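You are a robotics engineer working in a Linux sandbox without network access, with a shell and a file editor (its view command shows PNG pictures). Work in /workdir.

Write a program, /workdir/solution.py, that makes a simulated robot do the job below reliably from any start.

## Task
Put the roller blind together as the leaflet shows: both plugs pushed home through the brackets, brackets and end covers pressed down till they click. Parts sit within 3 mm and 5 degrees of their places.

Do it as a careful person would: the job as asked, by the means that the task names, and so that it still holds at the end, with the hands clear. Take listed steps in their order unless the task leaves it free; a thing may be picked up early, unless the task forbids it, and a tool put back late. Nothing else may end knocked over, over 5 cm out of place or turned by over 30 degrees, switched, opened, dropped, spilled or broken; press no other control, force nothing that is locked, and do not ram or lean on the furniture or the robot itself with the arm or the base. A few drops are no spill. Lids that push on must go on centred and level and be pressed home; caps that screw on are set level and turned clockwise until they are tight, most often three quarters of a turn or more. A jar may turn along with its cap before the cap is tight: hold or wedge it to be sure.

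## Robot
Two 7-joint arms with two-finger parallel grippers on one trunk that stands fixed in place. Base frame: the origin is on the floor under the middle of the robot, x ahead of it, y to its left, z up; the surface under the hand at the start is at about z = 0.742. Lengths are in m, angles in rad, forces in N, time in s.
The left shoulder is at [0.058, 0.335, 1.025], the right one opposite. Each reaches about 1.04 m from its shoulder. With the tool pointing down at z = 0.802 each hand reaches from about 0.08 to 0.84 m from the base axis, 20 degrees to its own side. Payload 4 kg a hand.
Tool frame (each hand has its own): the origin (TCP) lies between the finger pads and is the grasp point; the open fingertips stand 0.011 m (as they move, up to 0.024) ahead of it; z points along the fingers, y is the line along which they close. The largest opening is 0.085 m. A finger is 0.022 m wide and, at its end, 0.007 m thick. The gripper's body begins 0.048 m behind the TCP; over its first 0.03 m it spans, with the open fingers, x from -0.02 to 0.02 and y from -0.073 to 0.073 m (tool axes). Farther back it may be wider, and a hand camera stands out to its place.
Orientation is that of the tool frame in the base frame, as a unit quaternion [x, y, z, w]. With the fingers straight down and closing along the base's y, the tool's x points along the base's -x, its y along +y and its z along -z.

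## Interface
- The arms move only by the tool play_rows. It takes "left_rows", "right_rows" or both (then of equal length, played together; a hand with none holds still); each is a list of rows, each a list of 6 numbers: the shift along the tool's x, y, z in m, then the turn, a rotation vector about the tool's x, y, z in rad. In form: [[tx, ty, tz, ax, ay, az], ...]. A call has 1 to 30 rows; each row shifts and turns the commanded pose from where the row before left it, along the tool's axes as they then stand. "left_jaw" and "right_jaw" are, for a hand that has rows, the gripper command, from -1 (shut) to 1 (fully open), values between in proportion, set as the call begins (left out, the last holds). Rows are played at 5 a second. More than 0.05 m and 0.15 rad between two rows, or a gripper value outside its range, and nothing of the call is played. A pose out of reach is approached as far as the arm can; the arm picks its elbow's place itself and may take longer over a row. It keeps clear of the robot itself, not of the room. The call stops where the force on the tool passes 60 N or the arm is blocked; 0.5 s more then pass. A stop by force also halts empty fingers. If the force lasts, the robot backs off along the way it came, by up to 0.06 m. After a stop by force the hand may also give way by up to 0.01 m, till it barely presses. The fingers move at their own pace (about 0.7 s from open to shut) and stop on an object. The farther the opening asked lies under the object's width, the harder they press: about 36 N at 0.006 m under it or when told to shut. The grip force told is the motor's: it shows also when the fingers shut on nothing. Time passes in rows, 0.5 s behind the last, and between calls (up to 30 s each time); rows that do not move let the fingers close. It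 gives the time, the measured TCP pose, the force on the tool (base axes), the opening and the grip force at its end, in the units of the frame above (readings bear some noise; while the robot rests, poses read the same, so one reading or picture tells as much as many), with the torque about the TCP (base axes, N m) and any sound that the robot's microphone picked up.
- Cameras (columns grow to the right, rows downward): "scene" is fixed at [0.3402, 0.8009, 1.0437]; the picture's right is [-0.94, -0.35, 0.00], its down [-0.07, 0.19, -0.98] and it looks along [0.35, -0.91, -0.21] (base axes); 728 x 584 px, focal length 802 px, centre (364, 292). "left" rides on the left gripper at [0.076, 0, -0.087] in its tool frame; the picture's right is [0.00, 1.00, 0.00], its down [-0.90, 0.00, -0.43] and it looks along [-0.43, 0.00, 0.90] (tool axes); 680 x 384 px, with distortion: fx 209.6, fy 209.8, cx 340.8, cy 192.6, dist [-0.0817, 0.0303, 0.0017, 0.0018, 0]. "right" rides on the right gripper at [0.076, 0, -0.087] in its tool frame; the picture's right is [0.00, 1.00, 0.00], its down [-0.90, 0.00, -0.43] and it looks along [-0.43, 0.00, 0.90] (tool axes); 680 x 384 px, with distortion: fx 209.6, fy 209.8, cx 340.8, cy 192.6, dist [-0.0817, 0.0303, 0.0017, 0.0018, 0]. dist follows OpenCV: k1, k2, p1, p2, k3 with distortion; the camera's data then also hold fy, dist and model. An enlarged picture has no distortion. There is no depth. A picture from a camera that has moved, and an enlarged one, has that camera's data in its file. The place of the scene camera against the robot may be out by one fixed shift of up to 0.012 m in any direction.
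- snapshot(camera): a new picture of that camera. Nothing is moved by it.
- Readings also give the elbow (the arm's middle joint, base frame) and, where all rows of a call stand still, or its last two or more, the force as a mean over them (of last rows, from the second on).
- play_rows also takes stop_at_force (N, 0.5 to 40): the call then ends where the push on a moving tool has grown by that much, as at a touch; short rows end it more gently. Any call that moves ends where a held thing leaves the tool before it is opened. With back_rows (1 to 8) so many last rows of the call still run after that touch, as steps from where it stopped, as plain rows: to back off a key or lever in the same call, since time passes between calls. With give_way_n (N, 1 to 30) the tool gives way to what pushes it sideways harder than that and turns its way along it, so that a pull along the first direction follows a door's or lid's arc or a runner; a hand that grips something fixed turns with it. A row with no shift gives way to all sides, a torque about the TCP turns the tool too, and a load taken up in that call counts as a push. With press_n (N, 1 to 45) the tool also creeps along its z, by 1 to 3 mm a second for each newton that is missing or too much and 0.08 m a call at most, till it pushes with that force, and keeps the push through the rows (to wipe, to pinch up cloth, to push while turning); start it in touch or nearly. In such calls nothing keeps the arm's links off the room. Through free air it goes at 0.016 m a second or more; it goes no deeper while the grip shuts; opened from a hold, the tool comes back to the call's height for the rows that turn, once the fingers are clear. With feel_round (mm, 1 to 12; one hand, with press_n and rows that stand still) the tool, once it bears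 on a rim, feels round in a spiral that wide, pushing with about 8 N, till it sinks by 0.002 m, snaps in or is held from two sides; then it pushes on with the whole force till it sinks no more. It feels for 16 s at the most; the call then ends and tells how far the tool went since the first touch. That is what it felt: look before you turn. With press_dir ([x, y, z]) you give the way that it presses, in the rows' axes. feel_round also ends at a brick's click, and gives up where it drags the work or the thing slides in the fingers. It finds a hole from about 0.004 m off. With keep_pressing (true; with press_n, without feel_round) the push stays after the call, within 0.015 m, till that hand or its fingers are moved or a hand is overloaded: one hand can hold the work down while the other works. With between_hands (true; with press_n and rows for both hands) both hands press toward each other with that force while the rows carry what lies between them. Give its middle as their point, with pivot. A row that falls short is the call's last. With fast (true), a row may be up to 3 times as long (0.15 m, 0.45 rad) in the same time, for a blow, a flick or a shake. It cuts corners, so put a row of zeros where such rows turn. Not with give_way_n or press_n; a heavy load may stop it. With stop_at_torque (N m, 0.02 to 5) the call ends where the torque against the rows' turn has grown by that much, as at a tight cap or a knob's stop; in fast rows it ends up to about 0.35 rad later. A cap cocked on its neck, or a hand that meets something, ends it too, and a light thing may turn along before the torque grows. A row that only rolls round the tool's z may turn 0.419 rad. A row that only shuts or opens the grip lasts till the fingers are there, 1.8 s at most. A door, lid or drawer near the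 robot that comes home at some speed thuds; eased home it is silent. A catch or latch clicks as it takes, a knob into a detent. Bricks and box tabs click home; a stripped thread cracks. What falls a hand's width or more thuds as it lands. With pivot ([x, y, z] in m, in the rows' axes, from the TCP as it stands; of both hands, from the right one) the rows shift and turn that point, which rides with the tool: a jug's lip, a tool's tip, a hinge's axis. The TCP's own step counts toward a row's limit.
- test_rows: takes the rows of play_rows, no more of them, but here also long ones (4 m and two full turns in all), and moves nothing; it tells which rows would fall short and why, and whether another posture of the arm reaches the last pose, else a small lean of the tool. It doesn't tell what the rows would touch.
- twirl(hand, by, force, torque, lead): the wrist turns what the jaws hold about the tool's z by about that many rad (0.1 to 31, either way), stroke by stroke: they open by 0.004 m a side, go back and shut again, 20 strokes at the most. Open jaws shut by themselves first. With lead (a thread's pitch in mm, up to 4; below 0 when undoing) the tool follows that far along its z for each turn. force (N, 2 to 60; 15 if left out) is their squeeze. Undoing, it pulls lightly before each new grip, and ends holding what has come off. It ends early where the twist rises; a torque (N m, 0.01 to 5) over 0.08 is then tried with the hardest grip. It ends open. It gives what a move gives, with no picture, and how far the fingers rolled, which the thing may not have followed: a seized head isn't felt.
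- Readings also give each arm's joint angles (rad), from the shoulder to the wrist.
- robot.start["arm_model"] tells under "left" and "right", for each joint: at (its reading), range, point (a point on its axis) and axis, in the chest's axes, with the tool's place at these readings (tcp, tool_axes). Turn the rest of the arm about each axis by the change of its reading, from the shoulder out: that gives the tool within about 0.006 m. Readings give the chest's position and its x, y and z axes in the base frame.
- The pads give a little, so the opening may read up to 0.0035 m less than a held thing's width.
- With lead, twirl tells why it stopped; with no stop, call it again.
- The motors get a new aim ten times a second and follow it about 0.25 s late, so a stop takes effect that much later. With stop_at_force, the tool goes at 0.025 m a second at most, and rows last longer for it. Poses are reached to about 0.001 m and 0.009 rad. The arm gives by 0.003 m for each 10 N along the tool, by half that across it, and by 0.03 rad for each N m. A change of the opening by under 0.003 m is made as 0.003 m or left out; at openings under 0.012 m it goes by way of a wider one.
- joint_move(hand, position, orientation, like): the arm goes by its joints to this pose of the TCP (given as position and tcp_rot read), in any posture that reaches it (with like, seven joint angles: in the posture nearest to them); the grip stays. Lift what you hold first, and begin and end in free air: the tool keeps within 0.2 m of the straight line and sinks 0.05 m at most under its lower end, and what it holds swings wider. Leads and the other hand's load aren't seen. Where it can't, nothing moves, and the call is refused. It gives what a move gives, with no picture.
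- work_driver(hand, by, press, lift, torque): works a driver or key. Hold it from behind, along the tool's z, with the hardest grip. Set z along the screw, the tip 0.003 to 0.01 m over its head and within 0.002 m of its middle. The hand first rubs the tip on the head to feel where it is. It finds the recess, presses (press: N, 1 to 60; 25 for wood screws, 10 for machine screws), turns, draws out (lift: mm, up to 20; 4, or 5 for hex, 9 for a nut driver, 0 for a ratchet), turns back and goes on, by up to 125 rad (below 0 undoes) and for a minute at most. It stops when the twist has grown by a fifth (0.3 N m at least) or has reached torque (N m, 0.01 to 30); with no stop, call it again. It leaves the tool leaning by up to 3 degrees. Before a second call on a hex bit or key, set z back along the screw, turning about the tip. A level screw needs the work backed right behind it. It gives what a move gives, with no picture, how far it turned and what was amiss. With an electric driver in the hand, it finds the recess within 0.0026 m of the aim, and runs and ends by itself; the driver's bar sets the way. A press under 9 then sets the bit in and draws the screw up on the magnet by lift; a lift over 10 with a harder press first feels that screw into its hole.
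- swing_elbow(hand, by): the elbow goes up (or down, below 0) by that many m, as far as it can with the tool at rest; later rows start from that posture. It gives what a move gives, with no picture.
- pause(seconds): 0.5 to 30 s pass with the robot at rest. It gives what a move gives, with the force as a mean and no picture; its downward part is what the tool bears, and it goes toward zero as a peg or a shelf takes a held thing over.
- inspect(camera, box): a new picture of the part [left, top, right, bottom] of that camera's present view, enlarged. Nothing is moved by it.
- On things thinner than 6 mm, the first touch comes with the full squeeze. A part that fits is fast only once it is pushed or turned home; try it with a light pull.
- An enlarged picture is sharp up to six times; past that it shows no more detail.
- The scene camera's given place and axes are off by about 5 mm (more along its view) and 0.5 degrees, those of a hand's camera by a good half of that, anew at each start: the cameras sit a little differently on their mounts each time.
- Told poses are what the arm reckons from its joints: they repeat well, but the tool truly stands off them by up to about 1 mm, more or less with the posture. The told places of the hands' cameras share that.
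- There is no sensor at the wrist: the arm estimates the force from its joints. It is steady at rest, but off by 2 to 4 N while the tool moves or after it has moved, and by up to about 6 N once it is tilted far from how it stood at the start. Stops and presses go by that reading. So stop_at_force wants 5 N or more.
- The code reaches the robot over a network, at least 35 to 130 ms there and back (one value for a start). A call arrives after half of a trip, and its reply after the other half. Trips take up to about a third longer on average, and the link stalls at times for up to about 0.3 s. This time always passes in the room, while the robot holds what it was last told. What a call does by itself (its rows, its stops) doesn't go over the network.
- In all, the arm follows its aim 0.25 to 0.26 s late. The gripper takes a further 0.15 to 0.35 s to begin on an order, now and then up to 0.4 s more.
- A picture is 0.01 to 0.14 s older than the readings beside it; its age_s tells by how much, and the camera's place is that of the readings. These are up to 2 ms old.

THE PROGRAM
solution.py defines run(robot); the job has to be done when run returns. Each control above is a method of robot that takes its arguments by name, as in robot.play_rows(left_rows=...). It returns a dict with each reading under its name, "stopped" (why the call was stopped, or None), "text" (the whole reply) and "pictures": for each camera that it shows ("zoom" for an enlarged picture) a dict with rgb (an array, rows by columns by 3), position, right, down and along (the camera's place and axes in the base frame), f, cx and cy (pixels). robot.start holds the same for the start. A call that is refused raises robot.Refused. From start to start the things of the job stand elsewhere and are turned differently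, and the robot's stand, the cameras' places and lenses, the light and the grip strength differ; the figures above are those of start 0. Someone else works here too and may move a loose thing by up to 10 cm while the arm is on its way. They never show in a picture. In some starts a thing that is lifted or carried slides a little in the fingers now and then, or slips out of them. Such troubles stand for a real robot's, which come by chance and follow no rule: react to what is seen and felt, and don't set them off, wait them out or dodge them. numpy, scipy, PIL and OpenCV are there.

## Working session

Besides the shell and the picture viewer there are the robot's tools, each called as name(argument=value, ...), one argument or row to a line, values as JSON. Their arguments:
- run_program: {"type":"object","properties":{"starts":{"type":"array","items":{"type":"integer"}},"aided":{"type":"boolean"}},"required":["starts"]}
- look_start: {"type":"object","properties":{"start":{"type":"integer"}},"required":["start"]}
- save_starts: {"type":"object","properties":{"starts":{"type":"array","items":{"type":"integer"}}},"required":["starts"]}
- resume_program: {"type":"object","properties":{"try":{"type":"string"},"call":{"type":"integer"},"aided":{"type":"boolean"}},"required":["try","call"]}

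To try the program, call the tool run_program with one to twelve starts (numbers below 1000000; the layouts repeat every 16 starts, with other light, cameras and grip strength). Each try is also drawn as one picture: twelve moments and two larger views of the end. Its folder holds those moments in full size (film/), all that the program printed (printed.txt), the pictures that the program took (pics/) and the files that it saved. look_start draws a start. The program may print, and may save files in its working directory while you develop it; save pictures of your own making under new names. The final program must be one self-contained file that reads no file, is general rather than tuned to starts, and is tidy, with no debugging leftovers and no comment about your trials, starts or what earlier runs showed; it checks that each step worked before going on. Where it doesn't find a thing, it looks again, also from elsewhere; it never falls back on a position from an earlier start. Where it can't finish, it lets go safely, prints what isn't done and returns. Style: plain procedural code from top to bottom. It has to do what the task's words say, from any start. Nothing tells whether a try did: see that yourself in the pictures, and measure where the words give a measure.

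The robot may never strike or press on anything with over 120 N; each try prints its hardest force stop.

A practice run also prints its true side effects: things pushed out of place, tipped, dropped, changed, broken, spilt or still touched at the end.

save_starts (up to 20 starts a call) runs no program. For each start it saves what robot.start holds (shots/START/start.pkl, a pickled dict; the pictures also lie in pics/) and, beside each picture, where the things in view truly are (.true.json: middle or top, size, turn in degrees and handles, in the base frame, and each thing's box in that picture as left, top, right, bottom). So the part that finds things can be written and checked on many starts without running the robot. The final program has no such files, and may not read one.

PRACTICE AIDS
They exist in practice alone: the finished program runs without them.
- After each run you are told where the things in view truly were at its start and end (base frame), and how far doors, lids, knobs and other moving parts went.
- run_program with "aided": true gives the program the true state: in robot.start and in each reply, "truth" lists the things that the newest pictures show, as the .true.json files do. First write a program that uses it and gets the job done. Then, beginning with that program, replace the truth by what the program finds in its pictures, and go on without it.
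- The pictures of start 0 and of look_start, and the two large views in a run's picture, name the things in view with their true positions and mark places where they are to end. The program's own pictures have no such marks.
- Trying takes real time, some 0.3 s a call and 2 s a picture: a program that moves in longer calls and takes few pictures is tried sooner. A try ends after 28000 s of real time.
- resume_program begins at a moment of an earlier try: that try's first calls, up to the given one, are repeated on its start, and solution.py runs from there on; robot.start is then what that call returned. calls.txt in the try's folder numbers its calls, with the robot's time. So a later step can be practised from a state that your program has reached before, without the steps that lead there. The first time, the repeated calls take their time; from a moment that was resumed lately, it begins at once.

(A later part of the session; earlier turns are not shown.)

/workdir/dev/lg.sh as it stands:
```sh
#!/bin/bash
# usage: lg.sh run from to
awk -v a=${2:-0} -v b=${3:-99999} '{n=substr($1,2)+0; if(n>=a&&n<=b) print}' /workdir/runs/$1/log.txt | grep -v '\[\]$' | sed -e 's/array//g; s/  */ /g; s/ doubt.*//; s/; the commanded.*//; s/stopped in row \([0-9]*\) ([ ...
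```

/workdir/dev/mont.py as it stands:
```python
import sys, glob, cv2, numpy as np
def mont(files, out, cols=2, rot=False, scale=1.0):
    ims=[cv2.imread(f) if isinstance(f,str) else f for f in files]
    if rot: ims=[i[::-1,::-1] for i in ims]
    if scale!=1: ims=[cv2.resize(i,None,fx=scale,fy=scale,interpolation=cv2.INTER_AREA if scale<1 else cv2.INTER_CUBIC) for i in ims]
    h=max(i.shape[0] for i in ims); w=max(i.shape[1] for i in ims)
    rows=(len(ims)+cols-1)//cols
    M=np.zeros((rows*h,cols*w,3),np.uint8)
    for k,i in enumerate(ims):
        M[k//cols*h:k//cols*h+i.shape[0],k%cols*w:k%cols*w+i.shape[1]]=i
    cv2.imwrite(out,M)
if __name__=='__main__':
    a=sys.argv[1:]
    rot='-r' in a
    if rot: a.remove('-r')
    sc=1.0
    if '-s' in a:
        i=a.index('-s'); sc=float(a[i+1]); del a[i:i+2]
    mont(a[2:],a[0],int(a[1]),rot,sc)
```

run_program(
  starts=[64,65,66,67,68,69,70,71,72,73,74,75],
  aided=true,
)

```text
start 64: the program ran to its end; ended at 1285 s after 555 calls; force stops 0; side effects: none; picture: runs/046_start64/film.png
truly, at the start (base frame, m): blind rail middle [0.646, 0.036, 0.751], turned -90.0 degrees; blind roller middle [0.504, 0.071, 0.77], turned -98.0 degrees; spring plug middle [0.691, 0.341, 0.759], turned -157.0 degrees; idle plug middle [0.654, -0.238, 0.759], turned -104.0 degrees; blind bracket middle [0.746, 0.218, 0.773], turned -84.0 degrees; blind bracket middle [0.751, 0.168, 0.773], turned -84.0 degrees; end cover middle [0.737, 0.049, 0.755], turned 159.0 degrees; end cover middle [0.731, -0.165, 0.755], turned 45.0 degrees; plug rest middle [0.529, -0.2, 0.75], turned -93.0 degrees; roller rest middle [0.504, 0.071, 0.748], turned -98.0 degrees; plug rest middle [0.561, 0.321,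 0.75], turned 87.0 degrees; backup power module middle [0.505, -0.351, 0.761], turned -93.0 degrees; data module middle [0.595, -0.356, 0.761], turned -93.0 degrees; network module middle [0.5, -0.431, 0.761], turned -93.0 degrees
truly, at the end (base frame, m): blind rail middle [0.644, 0.038, 0.751], turned -91.0 degrees; blind roller middle [0.644, 0.037, 0.778], turned -91.0 degrees; spring plug middle [0.647, 0.194, 0.778], turned -91.0 degrees; idle plug middle [0.641, -0.131, 0.778], turned -91.0 degrees; blind bracket middle [0.647, 0.213, 0.773], turned -90.0 degrees; blind bracket middle [0.641, -0.136, 0.773], turned -91.0 degrees; end cover middle [0.647, 0.219, 0.78], turned 88.0 degrees; end cover middle [0.641, -0.143, 0.78], turned -91.0 degrees; plug rest middle [0.529, -0.2, 0.75], turned -93.0 degrees; roller rest middle [0.503, 0.07, 0.748], turned -98.0 degrees; plug rest middle [0.561, 0.321, 0.75], turned 87.0 degrees; backup power module middle [0.505, -0.351, 0.761], turned -93.0 degrees; data module middle [0.595, -0.356, 0.761], turned -93.0 degrees; network module middle [0.5, -0.431, 0.761], turned -93.0 degrees
Trying again: the roller has shifted in the fingers

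start 65: the program ran to its end; ended at 1591 s after 637 calls; force stops 0; side effects: none; picture: runs/046_start65/film.png
truly, at the start (base frame, m): blind rail middle [0.539, 0.136, 0.757], turned -96.0 degrees; blind roller middle [0.384, 0.105, 0.776], turned -100.0 degrees; spring plug middle [0.563, 0.407, 0.765], turned -131.0 degrees; idle plug middle [0.496, -0.106, 0.765], turned 17.0 degrees; blind bracket middle [0.638, 0.232, 0.779], turned -91.0 degrees; blind bracket middle [0.637, 0.182, 0.779], turned -91.0 degrees; end cover middle [0.637, 0.014, 0.76], turned 104.0 degrees; end cover middle [0.567, -0.196, 0.76], turned -149.0 degrees; plug rest middle [0.48, 0.372, 0.756], turned 84.0 degrees; plug rest middle [0.428, -0.137, 0.756], turned 84.0 degrees; roller rest middle [0.384, 0.105, 0.753], turned -100.0 degrees; bracket rest middle [0.638, 0.207, 0.754], turned -91.0 degrees; backup power module middle [0.397, -0.297, 0.766], turned -96.0 degrees; data module middle [0.486, -0.306, 0.766], turned -96.0 degrees
truly, at the end (base frame, m): blind rail middle [0.538, 0.136, 0.757], turned -96.0 degrees; blind roller middle [0.538, 0.135, 0.783], turned -96.0 degrees; spring plug middle [0.555, 0.292, 0.783], turned -96.0 degrees; idle plug middle [0.52, -0.033, 0.784], turned -96.0 degrees; blind bracket middle [0.52, -0.038, 0.779], turned -95.0 degrees; end cover middle [0.557, 0.316, 0.785], turned 83.0 degrees; end cover middle [0.519, -0.044, 0.785], turned -96.0 degrees; plug rest middle [0.48, 0.372, 0.756], turned 84.0 degrees; plug rest middle [0.428, -0.137, 0.756], turned 84.0 degrees; roller rest middle [0.384, 0.105, 0.753], turned -100.0 degrees; bracket rest middle [0.638, 0.207, 0.754], turned -91.0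 degrees; backup power module middle [0.397, -0.297, 0.766], turned -96.0 degrees; data module middle [0.486, -0.306, 0.766], turned -96.0 degrees
Trying again: the bracket is not to be seen at its place
Trying again: the bracket is not to be seen at its place
Trying again: the fingers missed the cover

start 66: the program ran to its end; ended at 1117 s after 450 calls; force stops 0; side effects: none; picture: runs/046_start66/film.png
truly, at the start (base frame, m): blind rail middle [0.518, 0.053, 0.748], turned -91.0 degrees; blind roller middle [0.401, 0.05, 0.767], turned -92.0 degrees; spring plug middle [0.367, 0.382, 0.756], turned 72.0 degrees; idle plug middle [0.605, -0.236, 0.756], turned 90.0 degrees; blind bracket middle [0.603, 0.279, 0.77], turned -59.0 degrees; blind bracket middle [0.628, 0.236, 0.77], turned -59.0 degrees; end cover middle [0.651, 0.099, 0.751], turned 77.0 degrees; end cover middle [0.663, -0.14, 0.751], turned -163.0 degrees; plug rest middle [0.401, 0.315, 0.747], turned 66.0 degrees; roller rest middle [0.401, 0.05, 0.744], turned -92.0 degrees; bracket rest middle [0.616, 0.257, 0.745], turned -59.0 degrees; plug rest middle [0.463, -0.19, 0.747], turned -89.0 degrees; backup power module middle [0.45, -0.343, 0.757], turned -89.0 degrees
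truly, at the end (base frame, m): blind rail middle [0.517, 0.055, 0.748], turned -92.0 degrees; blind roller middle [0.517, 0.055, 0.774], turned -92.0 degrees; spring plug middle [0.522, 0.211, 0.774], turned -92.0 degrees; idle plug middle [0.512, -0.114, 0.775], turned -92.0 degrees; blind bracket middle [0.512, -0.119, 0.77], turned -91.0 degrees; end cover middle [0.522, 0.236, 0.776], turned 88.0 degrees; end cover middle [0.512, -0.125, 0.776], turned -91.0 degrees; plug rest middle [0.405, 0.312, 0.747], turned 63.0 degrees; roller rest middle [0.401, 0.05, 0.744], turned -92.0 degrees; bracket rest middle [0.616, 0.257, 0.745], turned -59.0 degrees; plug rest middle [0.463, -0.19, 0.747], turned -89.0 degrees; backup power module middle [0.45, -0.343, 0.757], turned -89.0 degrees

start 67: the program ran to its end; ended at 1118 s after 470 calls; force stops 0; side effects: none; picture: runs/046_start67/film.png
truly, at the start (base frame, m): blind rail middle [0.604, 0.25, 0.757], turned 91.0 degrees; blind roller middle [0.522, 0.115, 0.776], turned -92.0 degrees; spring plug middle [0.424, 0.424, 0.765], turned -36.0 degrees; idle plug middle [0.528, -0.197, 0.765], turned -40.0 degrees; blind bracket middle [0.721, 0.286, 0.779], turned -73.0 degrees; blind bracket middle [0.735, 0.238, 0.779], turned -73.0 degrees; end cover middle [0.704, -0.088, 0.761], turned -55.0 degrees; end cover middle [0.597, -0.024, 0.761], turned -174.0 degrees; plug rest middle [0.504, -0.121, 0.756], turned -91.0 degrees; roller rest middle [0.522, 0.115, 0.754], turned -92.0 degrees; plug rest middle [0.516, 0.436, 0.756], turned 67.0 degrees; backup power module middle [0.485, -0.273, 0.767], turned -91.0 degrees; data module middle [0.575, -0.275, 0.767], turned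 -91.0 degrees; switch module middle [0.665, -0.277, 0.767], turned -91.0 degrees; network module middle [0.483, -0.353, 0.767], turned -91.0 degrees; power module middle [0.573, -0.355, 0.767], turned -91.0 degrees
truly, at the end (base frame, m): blind rail middle [0.605, 0.253, 0.757], turned 92.0 degrees; blind roller middle [0.605, 0.252, 0.783], turned -88.0 degrees; idle plug middle [0.61, 0.083, 0.784], turned -88.0 degrees; blind bracket middle [0.599, 0.427, 0.779], turned -88.0 degrees; end cover middle [0.611, 0.072, 0.786], turned -87.0 degrees; end cover middle [0.599, 0.433, 0.786], turned -88.0 degrees; plug rest middle [0.504, -0.121, 0.756], turned -91.0 degrees; roller rest middle [0.521, 0.115, 0.754], turned -92.0 degrees; plug rest middle [0.516, 0.436, 0.756], turned 67.0 degrees; backup power module middle [0.485, -0.273, 0.767], turned -91.0 degrees; data module middle [0.575, -0.275, 0.767], turned -91.0 degrees; switch module middle [0.665, -0.277, 0.767], turned -91.0 degrees; network module middle [0.483, -0.353, 0.767], turned -91.0 degrees; power module middle [0.573, -0.355, 0.767], turned -91.0 degrees; screen module middle [0.663, -0.357, 0.767], turned -91.0 degrees
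Trying again: the cover is not where it was

start 68: the program ran to its end; ended at 1326 s after 553 calls; force stops 0; side effects: none; picture: runs/046_start68/film.png
truly, at the start (base frame, m): blind rail middle [0.528, 0.1, 0.743], turned -90.0 degrees; blind roller middle [0.326, 0.065, 0.756], turned -85.0 degrees; spring plug middle [0.538, 0.362, 0.75], turned 152.0 degrees; idle plug middle [0.403, -0.097, 0.751], turned -8.0 degrees; blind bracket middle [0.64, 0.172, 0.765], turned -89.0 degrees; blind bracket middle [0.641, 0.122, 0.765], turned -89.0 degrees; end cover middle [0.639, 0.027, 0.746], turned 154.0 degrees; end cover middle [0.621, -0.194, 0.746], turned 54.0 degrees; plug rest middle [0.425, -0.165, 0.741], turned -87.0 degrees; plug rest middle [0.399, 0.356, 0.741], turned 93.0 degrees; roller rest middle [0.392, 0.101, 0.739], turned -87.0 degrees; data module middle [0.507, -0.314, 0.752], turned -87.0 degrees; backup power module middle [0.418, -0.318, 0.752], turned -87.0 degrees; switch module middle [0.597, -0.309, 0.752], turned -87.0 degrees; bracket rest middle [0.641, 0.147, 0.74], turned -89.0 degrees; network module middle [0.422, -0.398, 0.752], turned -87.0 degrees
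truly, at the end (base frame, m): blind rail middle [0.527, 0.104, 0.743], turned -89.0 degrees; blind roller middle [0.527, 0.104, 0.769], turned -89.0 degrees; spring plug middle [0.525, 0.26, 0.77], turned -89.0 degrees; idle plug middle [0.529, -0.065, 0.769], turned -90.0 degrees; blind bracket middle [0.529, -0.07, 0.765], turned -90.0 degrees; end cover middle [0.525, 0.285, 0.771], turned 91.0 degrees; end cover middle [0.529, -0.076, 0.771], turned -89.0 degrees; plug rest middle [0.425, -0.165, 0.741], turned -87.0 degrees; plug rest middle [0.399, 0.356, 0.741], turned 93.0 degrees; roller rest middle [0.392, 0.101, 0.739], turned -87.0 degrees; data module middle [0.507, -0.314, 0.752], turned -87.0 degrees; backup power module middle [0.418, -0.318, 0.752], turned -87.0 degrees; switch module middle [0.597, -0.309, 0.752], turned -87.0 degrees; bracket rest middle [0.641, 0.147, 0.74], turned -89.0 degrees; network module middle [0.422, -0.398, 0.752], turned -87.0 degrees; power module middle [0.511, -0.394, 0.752], turned -87.0 degrees
Trying again: the bracket slipped out of the fingers

start 69: the program ran to its end; ended at 1272 s after 517 calls; force stops 0; side effects: none; picture: runs/046_start69/film.png
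truly, at the start (base frame, m): blind rail middle [0.547, 0.1, 0.752], turned -103.0 degrees; blind roller middle [0.416, 0.09, 0.771], turned -104.0 degrees; spring plug middle [0.537, 0.363, 0.76], turned -75.0 degrees; idle plug middle [0.638, -0.155, 0.76], turned -55.0 degrees; blind bracket middle [0.714, 0.211, 0.774], turned -119.0 degrees; blind bracket middle [0.69, 0.167, 0.774], turned -119.0 degrees; end cover middle [0.69, 0.072, 0.768], turned -103.0 degrees; end cover middle [0.648, 0.001, 0.755], turned 114.0 degrees; plug rest middle [0.472, 0.375, 0.751], turned 85.0 degrees; roller rest middle [0.416, 0.09, 0.748], turned -104.0 degrees; plug rest middle [0.43, -0.145, 0.751], turned -95.0 degrees; backup power module middle [0.403, -0.296, 0.761], turned -95.0 degrees; bracket rest middle [0.702, 0.189, 0.749], turned -119.0 degrees; data module middle [0.493, -0.303, 0.761], turned -95.0 degrees
truly, at the end (base frame, m): blind rail middle [0.546, 0.104, 0.752], turned -103.0 degrees; blind roller middle [0.546, 0.103, 0.778], turned -102.0 degrees; spring plug middle [0.58, 0.256, 0.779], turned -102.0 degrees; idle plug middle [0.509, -0.062, 0.779], turned -102.0 degrees; blind bracket middle [0.508, -0.067, 0.774], turned -102.0 degrees; end cover middle [0.585, 0.28, 0.781], turned -103.0 degrees; end cover middle [0.507, -0.073, 0.781], turned -102.0 degrees; plug rest middle [0.472, 0.375, 0.751], turned 85.0 degrees; roller rest middle [0.416, 0.09, 0.748], turned -104.0 degrees; plug rest middle [0.43, -0.145, 0.751], turned -95.0 degrees; backup power module middle [0.403, -0.296, 0.761], turned -95.0 degrees; bracket rest middle [0.701, 0.188, 0.749], turned -119.0 degrees; data module middle [0.493, -0.303, 0.761], turned -95.0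 degrees
Trying again: the cover slipped out of the fingers
Trying again: the fingers missed the cover

start 70: the program ran to its end; ended at 1306 s after 536 calls; force stops 0; side effects: none; picture: runs/046_start70/film.png
truly, at the start (base frame, m): blind rail middle [0.602, 0.032, 0.743], turned -100.0 degrees; blind roller middle [0.467, 0.023, 0.762], turned -97.0 degrees; spring plug middle [0.47, 0.345, 0.751], turned -124.0 degrees; idle plug middle [0.673, -0.241, 0.752], turned 24.0 degrees; blind bracket middle [0.759, 0.121, 0.765], turned -98.0 degrees; blind bracket middle [0.752, 0.071, 0.765], turned -98.0 degrees; end cover middle [0.722, -0.076, 0.747], turned -24.0 degrees; end cover middle [0.733, -0.165, 0.747], turned 112.0 degrees; plug rest middle [0.483, -0.239, 0.759], turned -97.0 degrees; plug rest middle [0.542, 0.272, 0.742], turned 83.0 degrees; roller rest middle [0.467, 0.023, 0.74], turned -97.0 degrees; data module middle [0.54, -0.406, 0.753], turned -97.0 degrees; backup power module middle [0.45, -0.396, 0.753], turned -97.0 degrees; switch module middle [0.629, -0.417, 0.753], turned -97.0 degrees; bracket rest middle [0.755, 0.096, 0.741], turned -98.0 degrees; network module middle [0.441, -0.476, 0.753], turned -97.0 degrees
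truly, at the end (base frame, m): blind rail middle [0.604, 0.032, 0.743], turned -101.0 degrees; blind roller middle [0.604, 0.031, 0.77], turned -101.0 degrees; idle plug middle [0.573, -0.134, 0.77], turned -101.0 degrees; blind bracket middle [0.636, 0.204, 0.766], turned -101.0 degrees; blind bracket middle [0.572, -0.139, 0.766], turned -101.0 degrees; end cover middle [0.638, 0.21, 0.772], turned 79.0 degrees; end cover middle [0.571, -0.145, 0.772], turned -100.0 degrees; plug rest middle [0.483, -0.239, 0.759], turned -97.0 degrees; plug rest middle [0.542, 0.272, 0.742], turned 83.0 degrees; roller rest middle [0.467, 0.023, 0.74], turned -97.0 degrees; data module middle [0.54, -0.406, 0.753], turned -97.0 degrees; backup power module middle [0.45, -0.396, 0.753], turned -97.0 degrees; switch module middle [0.629, -0.417, 0.753], turned -97.0 degrees; bracket rest middle [0.755, 0.096, 0.741], turned -98.0 degrees; network module middle [0.441, -0.476, 0.753], turned -97.0 degrees; power module middle [0.531, -0.486, 0.753], turned -97.0 degrees

start 71: the program ran to its end; ended at 1183 s after 458 calls; force stops 0; side effects: none; picture: runs/046_start71/film.png
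truly, at the start (base frame, m): blind rail middle [0.57, 0.103, 0.754], turned -95.0 degrees; blind roller middle [0.436, 0.114, 0.773], turned -96.0 degrees; spring plug middle [0.554, 0.362, 0.762], turned -135.0 degrees; idle plug middle [0.356, -0.021, 0.762], turned 83.0 degrees; blind bracket middle [0.73, 0.141, 0.776], turned -116.0 degrees; blind bracket middle [0.708, 0.096, 0.776], turned -116.0 degrees; end cover middle [0.727, -0.049, 0.757], turned -125.0 degrees; end cover middle [0.575, -0.175, 0.757], turned 176.0 degrees; plug rest middle [0.449, 0.381, 0.753], turned 110.0 degrees; plug rest middle [0.448, -0.155, 0.753], turned -95.0 degrees; roller rest middle [0.436, 0.114, 0.75], turned -96.0 degrees; backup power module middle [0.419, -0.306, 0.763], turned -95.0 degrees; data module middle [0.509, -0.314, 0.763], turned -95.0 degrees; bracket rest middle [0.719, 0.119, 0.751], turned -116.0 degrees; switch module middle [0.599, -0.322, 0.763], turned -95.0 degrees; network module middle [0.413, -0.386, 0.763], turned -95.0 degrees
truly, at the end (base frame, m): blind rail middle [0.568, 0.107, 0.754], turned -95.0 degrees; blind roller middle [0.569, 0.107, 0.781], turned -95.0 degrees; idle plug middle [0.554, -0.062, 0.781], turned -95.0 degrees; blind bracket middle [0.584, 0.281, 0.776], turned -95.0 degrees; blind bracket middle [0.553, -0.067, 0.776], turned -95.0 degrees; end cover middle [0.553, -0.073, 0.783], turned -95.0 degrees; end cover middle [0.584, 0.287, 0.783], turned 85.0 degrees; plug rest middle [0.449, 0.381, 0.753], turned 110.0 degrees; plug rest middle [0.448, -0.155, 0.753], turned -95.0 degrees; roller rest middle [0.436, 0.114, 0.75], turned -96.0 degrees; backup power module middle [0.419, -0.306, 0.763], turned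 -95.0 degrees; data module middle [0.509, -0.314, 0.763], turned -95.0 degrees; bracket rest middle [0.719, 0.118, 0.751], turned -116.0 degrees; switch module middle [0.599, -0.322, 0.763], turned -95.0 degrees; network module middle [0.413, -0.386, 0.763], turned -95.0 degrees; power module middle [0.502, -0.393, 0.763], turned -95.0 degrees

start 72: the program ran to its end; ended at 1133 s after 477 calls; force stops 0; side effects: none; picture: runs/046_start72/film.png
truly, at the start (base frame, m): blind rail middle [0.447, 0.206, 0.752], turned -93.0 degrees; blind roller middle [0.329, 0.171, 0.771], turned -80.0 degrees; spring plug middle [0.434, 0.511, 0.76], turned -25.0 degrees; idle plug middle [0.554, -0.051, 0.76], turned 8.0 degrees; blind bracket middle [0.559, 0.309, 0.774], turned -108.0 degrees; blind bracket middle [0.544, 0.261, 0.774], turned -108.0 degrees; end cover middle [0.56, 0.171, 0.756], turned -109.0 degrees; end cover middle [0.452, -0.126, 0.756], turned 53.0 degrees; plug rest middle [0.358, -0.069, 0.751], turned -88.0 degrees; roller rest middle [0.329, 0.171, 0.749], turned -80.0 degrees; plug rest middle [0.336, 0.452, 0.751], turned 92.0 degrees; backup power module middle [0.349, -0.222, 0.762], turned -88.0 degrees; data module middle [0.439, -0.218, 0.762], turned -88.0 degrees; switch module middle [0.529, -0.215, 0.762], turned -88.0 degrees; network module middle [0.352, -0.302, 0.762], turned -88.0 degrees; power module middle [0.442, -0.298, 0.762], turned -88.0 degrees
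truly, at the end (base frame, m): blind rail middle [0.448, 0.206, 0.752], turned -92.0 degrees; blind roller middle [0.449, 0.205, 0.779], turned -92.0 degrees; spring plug middle [0.454, 0.362, 0.779], turned -92.0 degrees; idle plug middle [0.443, 0.036, 0.779], turned -92.0 degrees; blind bracket middle [0.442, 0.032, 0.774], turned -91.0 degrees; end cover middle [0.442, 0.025, 0.781], turned -92.0 degrees; end cover middle [0.454, 0.387, 0.781], turned 88.0 degrees; plug rest middle [0.358, -0.069, 0.751], turned -88.0 degrees; roller rest middle [0.329, 0.171, 0.749], turned -80.0 degrees; plug rest middle [0.336, 0.452, 0.751], turned 92.0 degrees; backup power module middle [0.349, -0.222, 0.762], turned -88.0 degrees; data module middle [0.439, -0.218, 0.762], turned -88.0 degrees; switch module middle [0.529, -0.215, 0.762], turned -88.0 degrees; network module middle [0.352, -0.302, 0.762], turned -88.0 degrees; power module middle [0.442, -0.298, 0.762], turned -88.0 degrees; bracket rest middle [0.552, 0.285, 0.749], turned -108.0 degrees

start 73: the program ran to its end; ended at 1258 s after 518 calls; force stops 0; side effects: none; picture: runs/046_start73/film.png
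truly, at the start (base frame, m): blind rail middle [0.53, 0.008, 0.746], turned -102.0 degrees; blind roller middle [0.404, 0.052, 0.765], turned -105.0 degrees; spring plug middle [0.596, 0.278, 0.754], turned -134.0 degrees; idle plug middle [0.353, -0.157, 0.754], turned -28.0 degrees; blind bracket middle [0.703, 0.132, 0.768], turned -115.0 degrees; blind bracket middle [0.682, 0.086, 0.768], turned -115.0 degrees; end cover middle [0.632, -0.084, 0.75], turned 168.0 degrees; end cover middle [0.546, -0.287, 0.75], turned 47.0 degrees; plug rest middle [0.498, 0.281, 0.745], turned 83.0 degrees; roller rest middle [0.404, 0.052, 0.743], turned -105.0 degrees; bracket rest middle [0.693, 0.109, 0.744], turned -115.0 degrees; plug rest middle [0.437, -0.237, 0.745], turned -97.0 degrees; backup power module middle [0.404, -0.387, 0.756], turned -97.0 degrees; data module middle [0.494, -0.397, 0.756], turned -97.0 degrees
truly, at the end (base frame, m): blind rail middle [0.532, 0.006, 0.746], turned -101.0 degrees; blind roller middle [0.532, 0.005, 0.773], turned -101.0 degrees; spring plug middle [0.563, 0.159, 0.773], turned -101.0 degrees; idle plug middle [0.498, -0.16, 0.773], turned -102.0 degrees; blind bracket middle [0.497, -0.165, 0.769], turned -101.0 degrees; end cover middle [0.568, 0.183, 0.775], turned 78.0 degrees; end cover middle [0.496, -0.171, 0.775], turned -101.0 degrees; plug rest middle [0.498, 0.281, 0.745], turned 83.0 degrees; roller rest middle [0.404, 0.052, 0.743], turned -105.0 degrees; bracket rest middle [0.693, 0.109, 0.744], turned -115.0 degrees; plug rest middle [0.437, -0.237, 0.745], turned -97.0 degrees; backup power module middle [0.404, -0.387, 0.756], turned -97.0 degrees; data module middle [0.494, -0.397, 0.756], turned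 -97.0 degrees
Trying again: the spring plug slipped out of the fingers

start 74: the program ran to its end; ended at 1058 s after 452 calls; force stops 0; side effects: none; picture: runs/046_start74/film.png
truly, at the start (base frame, m): blind rail middle [0.481, 0.262, 0.747], turned -86.0 degrees; blind roller middle [0.351, 0.238, 0.766], turned -86.0 degrees; spring plug middle [0.307, 0.487, 0.755], turned 119.0 degrees; idle plug middle [0.481, -0.004, 0.755], turned 97.0 degrees; blind bracket middle [0.598, 0.416, 0.769], turned -101.0 degrees; blind bracket middle [0.588, 0.367, 0.769], turned -101.0 degrees; end cover middle [0.63, 0.256, 0.75], turned 35.0 degrees; end cover middle [0.595, 0.097, 0.75], turned 25.0 degrees; plug rest middle [0.424, -0.045, 0.746], turned -86.0 degrees; roller rest middle [0.351, 0.238, 0.743], turned -86.0 degrees; backup power module middle [0.419, -0.199, 0.756], turned -86.0 degrees; data module middle [0.509, -0.193, 0.756], turned -86.0 degrees; plug rest middle [0.391, 0.474, 0.746], turned 93.0 degrees; bracket rest middle [0.593, 0.391, 0.744], turned -101.0 degrees; switch module middle [0.599, -0.187, 0.756], turned -86.0 degrees; network module middle [0.424, -0.278, 0.756], turned -86.0 degrees
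truly, at the end (base frame, m): blind rail middle [0.481, 0.26, 0.747], turned -85.0 degrees; blind roller middle [0.481, 0.26, 0.773], turned -85.0 degrees; spring plug middle [0.468, 0.416, 0.774], turned -85.0 degrees; idle plug middle [0.495, 0.092, 0.774], turned -85.0 degrees; blind bracket middle [0.466, 0.434, 0.769], turned -85.0 degrees; end cover middle [0.466, 0.441, 0.775], turned 93.0 degrees; end cover middle [0.496, 0.08, 0.775], turned -85.0 degrees; plug rest middle [0.424, -0.045, 0.746], turned -86.0 degrees; roller rest middle [0.351, 0.238, 0.743], turned -86.0 degrees; backup power module middle [0.419, -0.199, 0.756], turned -86.0 degrees; data module middle [0.509, -0.193, 0.756], turned -86.0 degrees; plug rest middle [0.391, 0.474, 0.746], turned 93.0 degrees; switch module middle [0.599, -0.187, 0.756], turned -86.0 degrees; bracket rest middle [0.593, 0.391, 0.744], turned -101.0 degrees; network module middle [0.424, -0.278, 0.756], turned -86.0 degrees; power module middle [0.514, -0.272, 0.756], turned -86.0 degrees

start 75: the program ran to its end; ended at 1128 s after 462 calls; force stops 0; side effects: none; picture: runs/046_start75/film.png
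truly, at the start (base frame, m): blind rail middle [0.411, 0.088, 0.757], turned -93.0 degrees; blind roller middle [0.309, 0.116, 0.776], turned -92.0 degrees; spring plug middle [0.279, 0.424, 0.765], turned -78.0 degrees; idle plug middle [0.269, -0.122, 0.765], turned 83.0 degrees; blind bracket middle [0.591, 0.228, 0.779], turned -80.0 degrees; blind bracket middle [0.6, 0.179, 0.779], turned -80.0 degrees; end cover middle [0.505, -0.003, 0.761], turned 171.0 degrees; end cover middle [0.538, -0.133, 0.761], turned 154.0 degrees; plug rest middle [0.356, 0.347, 0.756], turned 89.0 degrees; roller rest middle [0.309, 0.116, 0.754], turned -92.0 degrees; plug rest middle [0.347, -0.175, 0.756], turned -91.0 degrees; bracket rest middle [0.596, 0.203, 0.754], turned -80.0 degrees
truly, at the end (base frame, m): blind rail middle [0.413, 0.091, 0.757], turned -93.0 degrees; blind roller middle [0.413, 0.091, 0.784], turned -93.0 degrees; spring plug middle [0.421, 0.247, 0.784], turned -93.0 degrees; idle plug middle [0.404, -0.078, 0.784], turned -93.0 degrees; blind bracket middle [0.404, -0.083, 0.779], turned -93.0 degrees; end cover middle [0.422, 0.272, 0.786], turned 87.0 degrees; end cover middle [0.403, -0.089, 0.786], turned 87.0 degrees; plug rest middle [0.356, 0.347, 0.756], turned 89.0 degrees; roller rest middle [0.308, 0.116, 0.754], turned -92.0 degrees; plug rest middle [0.347, -0.175, 0.756], turned -91.0 degrees; bracket rest middle [0.595, 0.205, 0.754], turned -82.0 degrees
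```

```bash
cd /workdir && cp -r src dev/src_v7; for s in 64 65 67 69; do cp -r runs/046_start$s keep/; done; grep -c pop runs/046*/log.txt | tr '\n' ' '; echo; for p in "64 roller has shifted" "65 not to be seen at" "65 missed" "67 not where" "69 missed"; do set -- $p; s=$1; shift; echo "== $s"; grep -B5 -A3 "$*" runs/046_start$s/log.txt | sed 's/array//g; s/  */ /g' | cut -c1-165; done
```

```text
runs/046_start64/log.txt:0 runs/046_start65/log.txt:0 runs/046_start66/log.txt:0 runs/046_start67/log.txt:0 runs/046_start68/log.txt:0 runs/046_start69/log.txt:0 runs/046_start70/log.txt:0 runs/046_start71/log.txt:0 runs/046_start72/log.txt:0 runs/046_start73/log.txt:0 runs/046_start74/log.txt:0 runs/046_start75/log.txt:0 
== 64
[171 397s] held [-0.3 0.2 0.4][-0.1 -0.2 -0.2]
[178 411s] lowered F [-0.9 0.2 1. ] gap 43.9 stopped in row 9 (right hand): the force on the tool changed by as muc
[178 411s] [-0.79 0.97 19.03]
[187 421s] fit 0.44 0.78 rail [ 0.1 0.1 -0.2][-0. 0. 0.1] ERR rail [-1.6 2.5 -0.8] part [-0.6 1.4 -6. ] tilt 11
[187 421s] held [ 1.2 -0.2 6. ][ 0.1 2. -0.5]
[187 421s] !!! Trying again: the roller has shifted in the fingers
[189 432s] CARRY roller out 0.00 [0.51 0.07 0.88] high 0.14 legs 1
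[193 445s] laid [-0.4 0.9 0. ][-0.1 0.1 -0.1] F [-0.9 0. 0.1] gap 43.9 stopped in row 11 (right hand): the force on the tool changed by as mu
[211 474s] rail [(0.7, 0.38, ([0.65, 0.04])), (0.48, 0.17, ([0.65, 0.08])), (0.43, 0.12, ([0.65, 0.15])), (0.42, 0.12, ([ 0.65, -0.02]))]
== 65
[81 226s] press 24 F [-4.4 -0.5 24. ] gap 5.7
[82 228s] press 2 F [-0.1 0.3 1.6] gap 5.7
[82 228s] [ 0.22 0.78 -3.92]
[93 254s] fit 0.30 0.63 rail [-2.2 -9.3 0.8][ 0. -0. -0.4] ERR rail [-19.2 -3. 0. ] part [28.8 3.7 12.2] tilt 1
[93 254s] off seat [-0.9 2.2 7.4][-1.1 0.4 -0.3] clicks 0
[93 254s] !!! Trying again: the bracket is not to be seen at its place
[105 282s] rail [(0.64, 0.36, ([0.54, 0.16])), (0.58, 0.28, ([0.53, 0.08])), (0.58, 0.26, ([0.52, 0.04])), (0.58, 0.26, ([0.54, 0.23]))]
[105 282s] bracket [(0.67, 0.33, 0.83, ([0.56, 0.34])), (0.6, 0.29, 0.54, ([0.64, 0.24])), (0.62, 0.21, 0.21, ([0.8 , 0.03])), (0.66, 0.3, 0.2, ([ 0.51, -0.3 ]))]
[109 319s] refind bracket left 0.59 [ 1.9 -1.3 -0.3][-0.6 -0. -1.2] true[0.1 2.3 9.6]
--
[174 447s] press 2 F [0. 0. 1.7] gap 5.9
[174 447s] [ 0.01 0.04 -4.15]
[178 453s] RISK right room -0.012 low 0.155 arm 0.212 2 [ 300. -570. 998.3] [ 0. -8.6 180. ]
[185 475s] fit 0.31 0.63 rail [-0.5 -8.1 1.7][ 0. -0. -0.3] ERR rail [-20.8 -1.5 1.3] part [28.4 3.5 4.7] tilt 1
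[185 475s] off seat [ 0.3 2.4 -0.1][ 1.7 -1.1 -1. ] clicks 0
[185 475s] !!! Trying again: the bracket is not to be seen at its place
[197 505s] rail [(0.73, 0.52, ([0.54, 0.14])), (0.63, 0.35, ([0.54, 0.17])), (0.59, 0.31, ([0.53, 0.08])), (0.55, 0.26, ([0.55, 0.23]))]
[197 505s] bracket [(0.67, 0.26, 0.65, ([0.56, 0.34])), (0.62, 0.31, 0.57, ([0.64, 0.23])), (0.45, 0.13, 0.25, ([0.46, 0.39])), (0.66, 0.31, 0.23, ([ 0.47, -0.29]))]
[201 540s] refind bracket left 0.67 [ 4.7 0. -0.3][0.3 0.3 1. ] true[0.9 3.2 9.5]
== 65
[477 1170s] refind cover right 0.89 [ 0.3 -0.8 0.7][-0.1 0.8 1.1] true[-0.8 -0.2 0.9]
[477 1170s] plan cover left [7] cost 1.45 [620. 0. 760.2] [90. 90. 0.]
[484 1196s] refind cover left 0.89 [-0.6 0.1 -0.4][ 0.6 -1.1 -1.7] true[-1.4 -0.1 0.5]
[486 1200s] down [ 0.9 0.3 -0.6][ 0. -0. -0.1] F [1.1 0.2 0. ] gap 69.9
[487 1201s] grip [ 0.9 0.3 -0.5][ 0. -0. -0.1] F [1.1 0.3 0. ] gap 40.8
[488 1202s] !!! Trying again: the fingers missed the cover
[504 1238s] rail [(0.75, 0.36, ([0.53, 0.14])), (0.59, 0.22, ([0.54, 0.17])), (0.55, 0.17, ([0.53, 0.08])), (0.48, 0.12, ([0.55, 0.24]))]
[504 1238s] cover [(0.92, 0.8, 0.8, ([0.7 , 0.02])), (0.89, 0.7, 0.66, ([ 0.57, -0.2 ])), (0.49, 0.12, 0.09, ([ 0.24, -0.14]))]
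[508 1265s] refind cover right 0.91 [ 2.6 -3.3 0.5][-0.1 0.3 0.1] true[-0.6 0.8 0.6]
== 67
[309 712s] off seat [ 0.3 0.2 -0.3][ 0. -0. 0.1] clicks 2
[309 712s] CHECKPOINT ('idle plug', 1)
[312 719s] refind cover right 0.82 [-0.8 0. 1.1][-0.2 0.3 0.4] true[ 0.5 -0.3 -0.5]
[312 719s] plan cover right [4] cost 1.81 [ 580. -100. 773.] [120. 0. 0.]
[317 731s] refind cover right 0.11 [0.4 0.5 0.1][ 0.3 0. -1.1] true[95.9 15.2 -0.4]
[317 731s] !!! Trying again: the cover is not where it was
[332 754s] rail [(0.76, 0.41, ([0.61, 0.25])), (0.54, 0.18, ([0.61, 0.21])), (0.52, 0.18, ([0.6, 0.3])), (0.44, 0.12, ([0.6 , 0.36]))]
[332 754s] cover [(0.93, 0.83, 0.8, ([ 0.5 , -0.04])), (0.91, 0.81, 0.74, ([ 0.7 , -0.09])), (0.61, 0.28, 0.2, ([ 0.3 , -0.07])), (0.62, 0.29, 0.13, ([ 0.58, -0.36])
[336 777s] refind cover right 0.84 [-1. 0.2 1.1][-0. -0.2 0. ] true[ 0.1 -0.4 -0.4]
== 69
[423 1027s] refind cover right 0.90 [0.2 0.6 1.2][0.1 0.3 0.5] true[0.1 0.4 0.6]
[423 1027s] plan cover right [7] cost 1.39 [660. -40. 754.3] [-150. 90. 0.]
[428 1042s] refind cover right 0.93 [-0.1 -0.4 -0.2][ 0.1 -0.9 -0.6] true[-0.1 -0. 0.3]
[430 1046s] down [-0.7 -0.4 -0.2][-0. 0.1 0.2] F [-0.4 0.2 -1.9] gap 69.9
[431 1048s] grip [-0.5 -0.5 0.3][-0. 0.1 0.2] F [-0.4 0. -1.2] gap 0.0
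[432 1049s] !!! Trying again: the fingers missed the cover
[447 1078s] rail [(0.76, 0.41, ([0.55, 0.1 ])), (0.58, 0.2, ([0.54, 0.07])), (0.56, 0.18, ([0.56, 0.15])), (0.5, 0.14, ([0.57, 0.2 ]))]
[447 1078s] cover [(0.89, 0.76, 0.76, ([ 0.62, -0.08])), (0.62, 0.27, 0.16, ([ 0.5 , -0.39])), (0.52, 0.11, 0.1, ([ 0.23, -0.11])), (0.48, 0.12, 0.09, ([ 0.48, -0.33
[451 1102s] refind cover right 0.92 [-0.1 0.8 1.2][ 0.1 -0.1 0.1] true[-0. 1.1 0.5]
```

```bash
cd /workdir && W=190 dev/lg.sh 046_start65 0 80 | grep -v "down\|grip\|CARRY\|plug\|cover\|roller" | head -24; echo ...; W=170 dev/lg.sh 046_start65 197 290 | grep "fit\|rail\|!!!\|off seat" | head; ls runs/046_start65/dbg_00*; python3 dev/mont.py /tmp/m.png 2 runs/046_start65/dbg_00[5-8]*
```

```text
[12 31s] rail [(0.67, 0.38, ([0.54, 0.17])), (0.59, 0.27, ([0.54, 0.21])), (0.53, 0.24, ([0.53, 0.08])), (0.53, 0.2, ([0.55, 0.26]))]
[16 48s] fingers left 0.86 [-0.9 -0.1 -1.4] [-0. -0. 0.]
[26 69s] calibrated left 5 0.63 [539.9 164.6 760.7] [-96.5 -0. -0. ] [ 2.5 -2. 1. ] [ 0.5 -0.9 -0.3]
[31 85s] fingers right 0.87 [ 1.5 -0.9 -2.1] [ 0. -0. -0.]
[45 125s] calibrated right 5 0.71 [541.6 165. 759.9] [-95.9 0. 0. ] [0.9 1.3 2.4] [-0. -0.1 0.4]
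[45 125s] bracket [(0.77, 0.5, 0.5, ([0.63, 0.18])), (0.63, 0.29, 0.29, ([0.64, 0.23])), (0.46, 0.15, 0.14, ([0.81, 0.07])), (0.44, 0.11, 0.11, ([0.83, 0.3 ]))]
[49 169s] refind bracket left 0.82 [ 2.4 -3. -0.4][ 0.3 -0.4 -1.1] true[-0.3 0.2 5.1]
[49 169s] plan bracket left [0] cost 0.03 None
[53 175s] refind bracket left 0.85 [ 0.3 -0.6 0.1][-0.7 -0. -0.2] true[-0. -0.2 5.2]
[60 188s] VIEW right 3.1 [461.4 187.8 853.9] [ -30.5 11.5 -153.2]
[66 200s] fit 0.82 0.63 rail [-1.4 -0.3 -0.3][-0. 0. -0.2] ERR rail [-28.7 -1.9 -0.5] part [29.2 0.7 1. ] tilt 0
[66 200s] held [-1.1 0.6 0.6][ 0.5 -0.6 0.2]
[73 209s] fit 0.80 0.67 rail [ 0.2 -0.1 -0.2][-0. 0. 0.1] ERR rail [-28.6 -1.7 -0.7] part [29.2 0.8 1.3] tilt 0
[73 209s] held [ 0. -0.4 0.2][ 0.2 -0.1 -0.1]
[78 219s] lowered F [0.6 0.7 1.7] gap 5.7
[78 219s] [ 0.38 0.21 -0.01]
[79 221s] press 10 F [-2.1 -0.2 10.5] gap 5.7
[80 224s] press 16 F [-3. -0.3 15.5] gap 5.7
...
[197 505s] rail [(0.73, 0.52, ([0.54, 0.14])), (0.63, 0.35, ([0.54, 0.17])), (0.59, 0.31, ([0.53, 0.08])), (0.55, 0.26, ([0.55, 0.23]))]
[223 602s] fit 0.87 0.86 rail [ 0.9 -0.3 -1.2][-0. 0. 0.1] ERR rail [-0.6 -1.9 -0. ] part [0.4 1.3 1.1] tilt 0
[230 611s] fit 0.86 0.84 rail [ 0.5 -0.4 -0.2][ 0. -0. 0.1] ERR rail [-0.2 -1.4 -0.3] part [0.7 0.6 1.3] tilt 1
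[247 650s] fit 0.76 0.72 rail [-0.5 -0.5 -0. ][-0. -0. -0.3] ERR rail [ 0.5 -2.9 -0.3] part [0.2 2.5 0.4] tilt 0
[247 650s] off seat [-0. 0.1 -0.4][0. 0. 0.8] clicks 1
[265 689s] fit 0.86 0.84 rail [4.2 0.9 1. ][0. 0. 0.4] ERR rail [-0.9 1.2 0.7] part [ 1.1 -1. 1.3] tilt 0
[272 698s] fit 0.87 0.84 rail [-0.1 -0.2 -0.3][ 0. -0. 0.] ERR rail [-0.7 1.1 0.4] part [ 0.7 -1.5 0.6] tilt 1
[289 748s] fit 0.80 0.90 rail [-1.8 0.1 -1.7][0. 0. 0.2] ERR rail [ 0.4 -0.6 -1.3] part [-0.2 -1.3 0.7] tilt 0
[289 748s] off seat [-0.1 0.1 -0.1][0.3 0. 0.4] clicks 2
runs/046_start65/dbg_001_c016_fingers.jpg
runs/046_start65/dbg_002_c031_fingers.jpg
runs/046_start65/dbg_003_c049_refind.jpg
runs/046_start65/dbg_004_c053_refind.jpg
runs/046_start65/dbg_005_c066_fit.jpg
runs/046_start65/dbg_006_c066_fit.jpg
runs/046_start65/dbg_007_c073_fit.jpg
runs/046_start65/dbg_008_c073_fit.jpg
runs/046_start65/dbg_009_c093_fit.jpg
```

View /tmp/m.png

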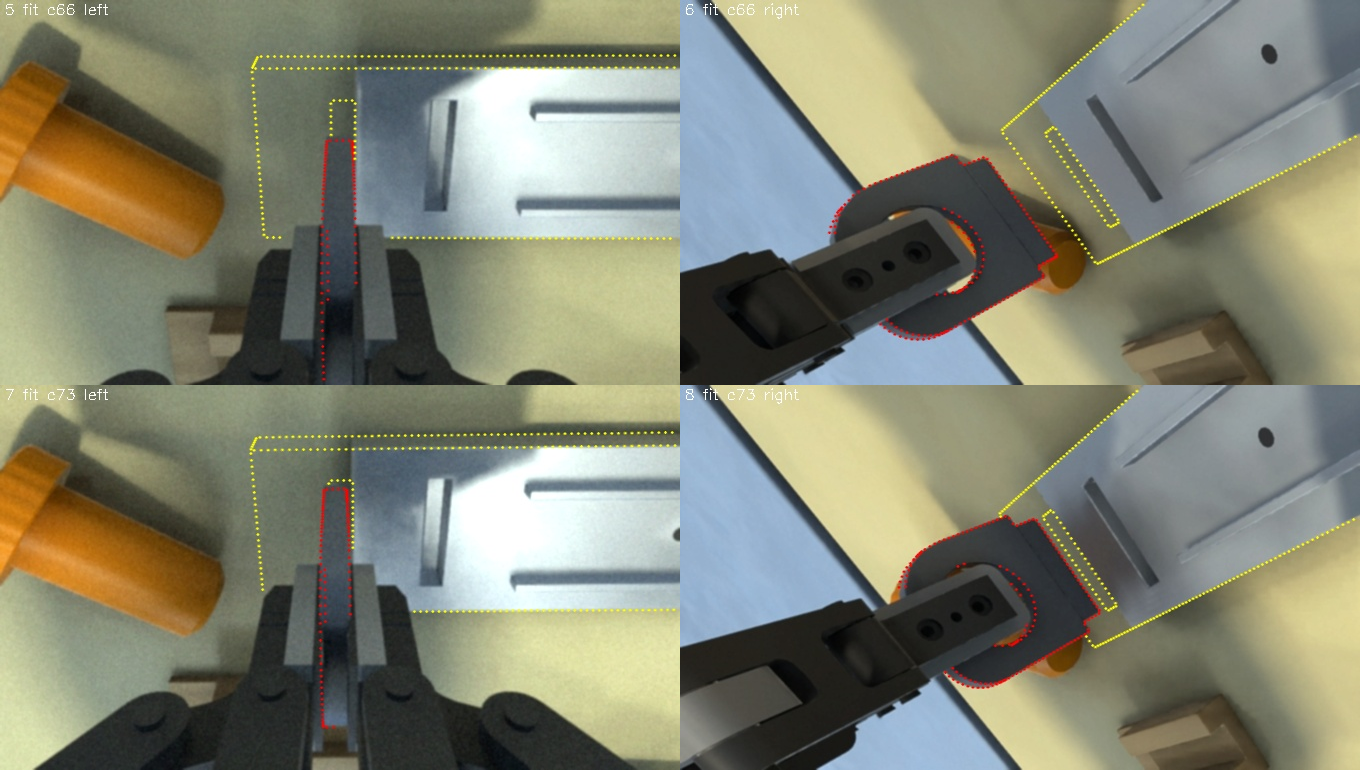

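```bash
cd /workdir && cat dev/off.py | head -40; for r in runs/04[1356]*; do awk '/CHECKPOINT \(.bracket., 1/{f=1} /CHECKPOINT \(.roller/{f=0} f&&/ fit /{l=$0} f&&/lowered/{getline; sub(/.*ERR/,"",l); print FILENAME, l, $0}' $r/log.txt; done | sed 's/runs\///; s/\/log.txt//; s/  */ /g' | cut -c1-120
```

```text
exec(open('/workdir/dev/vis.py').read())
import os, time
_src = open('/workdir/dev/dbg.py').read()
exec(_src[_src.index('def show'):_src.index('def told')].replace("cv2.imwrite('dbg_%03d_c%03d_%s.jpg' % (_n[0], _n[1], tag.replace(' ', '_')), im)", "return im"))
_n = [0, 0]
def note(*a): print(*a)
def true_off(*a): return ''
def load_run(run):
    out = {}; f = open('/workdir/runs/%s/looks.pkl' % run, 'rb')
    while True:
        try: d = pickle.load(f)
        except EOFError: break
        out[d['call']] = d
    pics = sorted(glob.glob('/workdir/runs/%s/pics/*_zoom.png' % run), key=lambda p: int(os.path.basename(p).split('_')[0]))
    for d, p in zip(out.values(), pics[-len(out):]): d['pic'] = p
    state.lens = {d['meta']['hand']: dict(rgb=np.float32([d['level']])) for d in out.values()}
    return out
def get_view(d):
    v = Record(**d['meta'])
    v.image = make_view(v.hand, dict(rgb=cv2.imread(d['pic'])[:, :, ::-1], right=X, down=Y, along=Z, position=X, f=1, cx=0, cy=0), []).image
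    state.mount, state.table, state.rail, state.fitted = dict(d['mount']), d['table'], d['rail'], d['fitted']
    return v
041_start32 rail [-0.6 0.7 0.4] part [ 0.2 0.4 -0.2] tilt 10 [180 398s] [-0.29 0.23 1.44]
041_start33 rail [ 0.6 0.2 -1.2] part [ 0.1 -0. 0.5] tilt 10 [294 797s] [-0.38 -0.14 1.53]
041_start34 rail [-0.3 1.3 -0.2] part [-0.2 0.1 0.9] tilt 12 [331 890s] [-0.94 -0.15 1.23]
041_start35 rail [-0.8 0.2 -0.2] part [ 0.5 -0.1 0.6] tilt 40 [182 444s] [0.08 0.2 1.1 ]
041_start38 rail [-1.2 0.1 -0.1] part [ 0.8 -0. 0.6] tilt 10 [210 509s] [-0.97 -0.23 1.35]
041_start39 rail [ 0.2 0.4 -0.8] part [-0.5 -0.4 0.5] tilt 10 [166 424s] [-0.24 0.12 2.11]
041_start40 rail [-0. -1.3 -0.1] part [-0.6 0.7 -0.2] tilt 10 [177 427s] [-0.38 0.37 1.02]
041_start42 rail [-0.6 -0.8 -1. ] part [-0.1 -0.4 0.3] tilt 22 [164 394s] [-0.14 -0.14 1.06]
041_start43 rail [-0.2 0.1 -0.1] part [ 0.4 -0.3 0.6] tilt 99 [262 674s] [0.58 0.19 0.9 ]
041_start44 rail [ 0.4 0.6 -1.2] part [ 0.6 -0.4 1.3] tilt 14 [412 1141s] [0.23 0.22 2.15]
043_start43 rail [ 0.4 0.4 -1.1] part [-0.5 1. 0.8] tilt 20 [260 662s] [-0.53 -0.04 0.51]
043_start48 rail [ 0. 1.6 -0.3] part [ 0.1 -0.8 -0.3] tilt 18 [276 652s] [-0.09 0.3 0.8 ]
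043_start56 rail [ 0.2 1.3 -0.4] part [-0.6 -0.7 0.1] tilt 10 [258 606s] [-0.69 0.11 2.36]
045_start20 rail [ 1.5 0.5 -2.4] part [-0.5 -0.1 1.7] tilt 99 [263 705s] [-0.6 -0.2 1.32]
045_start51 rail [-0.1 1.5 0.1] part [ 0.6 -0.1 0.8] tilt 2 [228 637s] [-0.24 -0.64 0.99]
045_start55 rail [ 0.5 0.1 -0.9] part [ 0.2 -0.8 0.7] tilt 11 [170 474s] [-0.11 0.34 1.9 ]
046_start64 rail [-1.5 2.4 -0.6] part [-0.1 0.1 0.3] tilt 11 [178 411s] [-0.79 0.97 19.03]
046_start64 rail [-1.1 2.9 -0.6] part [ 0.4 -0.5 -0.2] tilt 22 [253 573s] [ 0.51 -0.32 1.11]
046_start65 rail [-2.3 -1.1 0.7] part [ 0.1 0.5 -0.5] tilt 10 [324 841s] [-0.68 0.74 0.4 ]
046_start66 rail [ 0.4 1.1 -0.2] part [-0.4 -0.5 1.1] tilt 9 [165 429s] [-0.39 0.56 1.76]
046_start67 rail [ 0.6 0.9 -0. ] part [-0.2 0.5 0.4] tilt 1 [172 415s] [-0.19 0.33 1.3 ]
046_start68 rail [ 1.7 -0. -1.3] part [-0.4 0.2 1.6] tilt 21 [268 629s] [0.06 0.05 1.5 ]
046_start69 rail [ 0.7 0.1 -1.8] part [-0.3 0.2 1.3] tilt 10 [181 449s] [-1.04 0.13 1.94]
046_start70 rail [ 0.7 0.1 -1.1] part [-0.3 -0.7 1.3] tilt 10 [189 455s] [ 0.03 -0.1 19.86]
046_start70 rail [ 0.5 0.1 -0.8] part [-0.5 -1. 1.6] tilt 8 [211 500s] [-0.7 0.54 2.47]
046_start71 rail [ 1. -0.1 -1.6] part [-0.3 -0.7 0.4] tilt 11 [174 481s] [-0.45 -0.04 1. ]
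046_start72 rail [ 1.3 0.7 -0.5] part [-0.2 0.5 1. ] tilt 10 [215 510s] [-0.41 0.21 1.09]
046_start73 rail [0.2 1.5 0.6] part [ 0.3 -0.5 0.4] tilt 10 [177 435s] [-0.47 -0.01 1.68]
046_start74 rail [ 0.2 0.2 -0.8] part [ 0.2 0.1 -0.2] tilt 21 [166 407s] [-0.37 0.1 0.22]
046_start75 rail [-0.1 -0.5 -0.6] part [0.7 1. 0.1] tilt 3 [173 455s] [-0.06 0.33 1.93]
```

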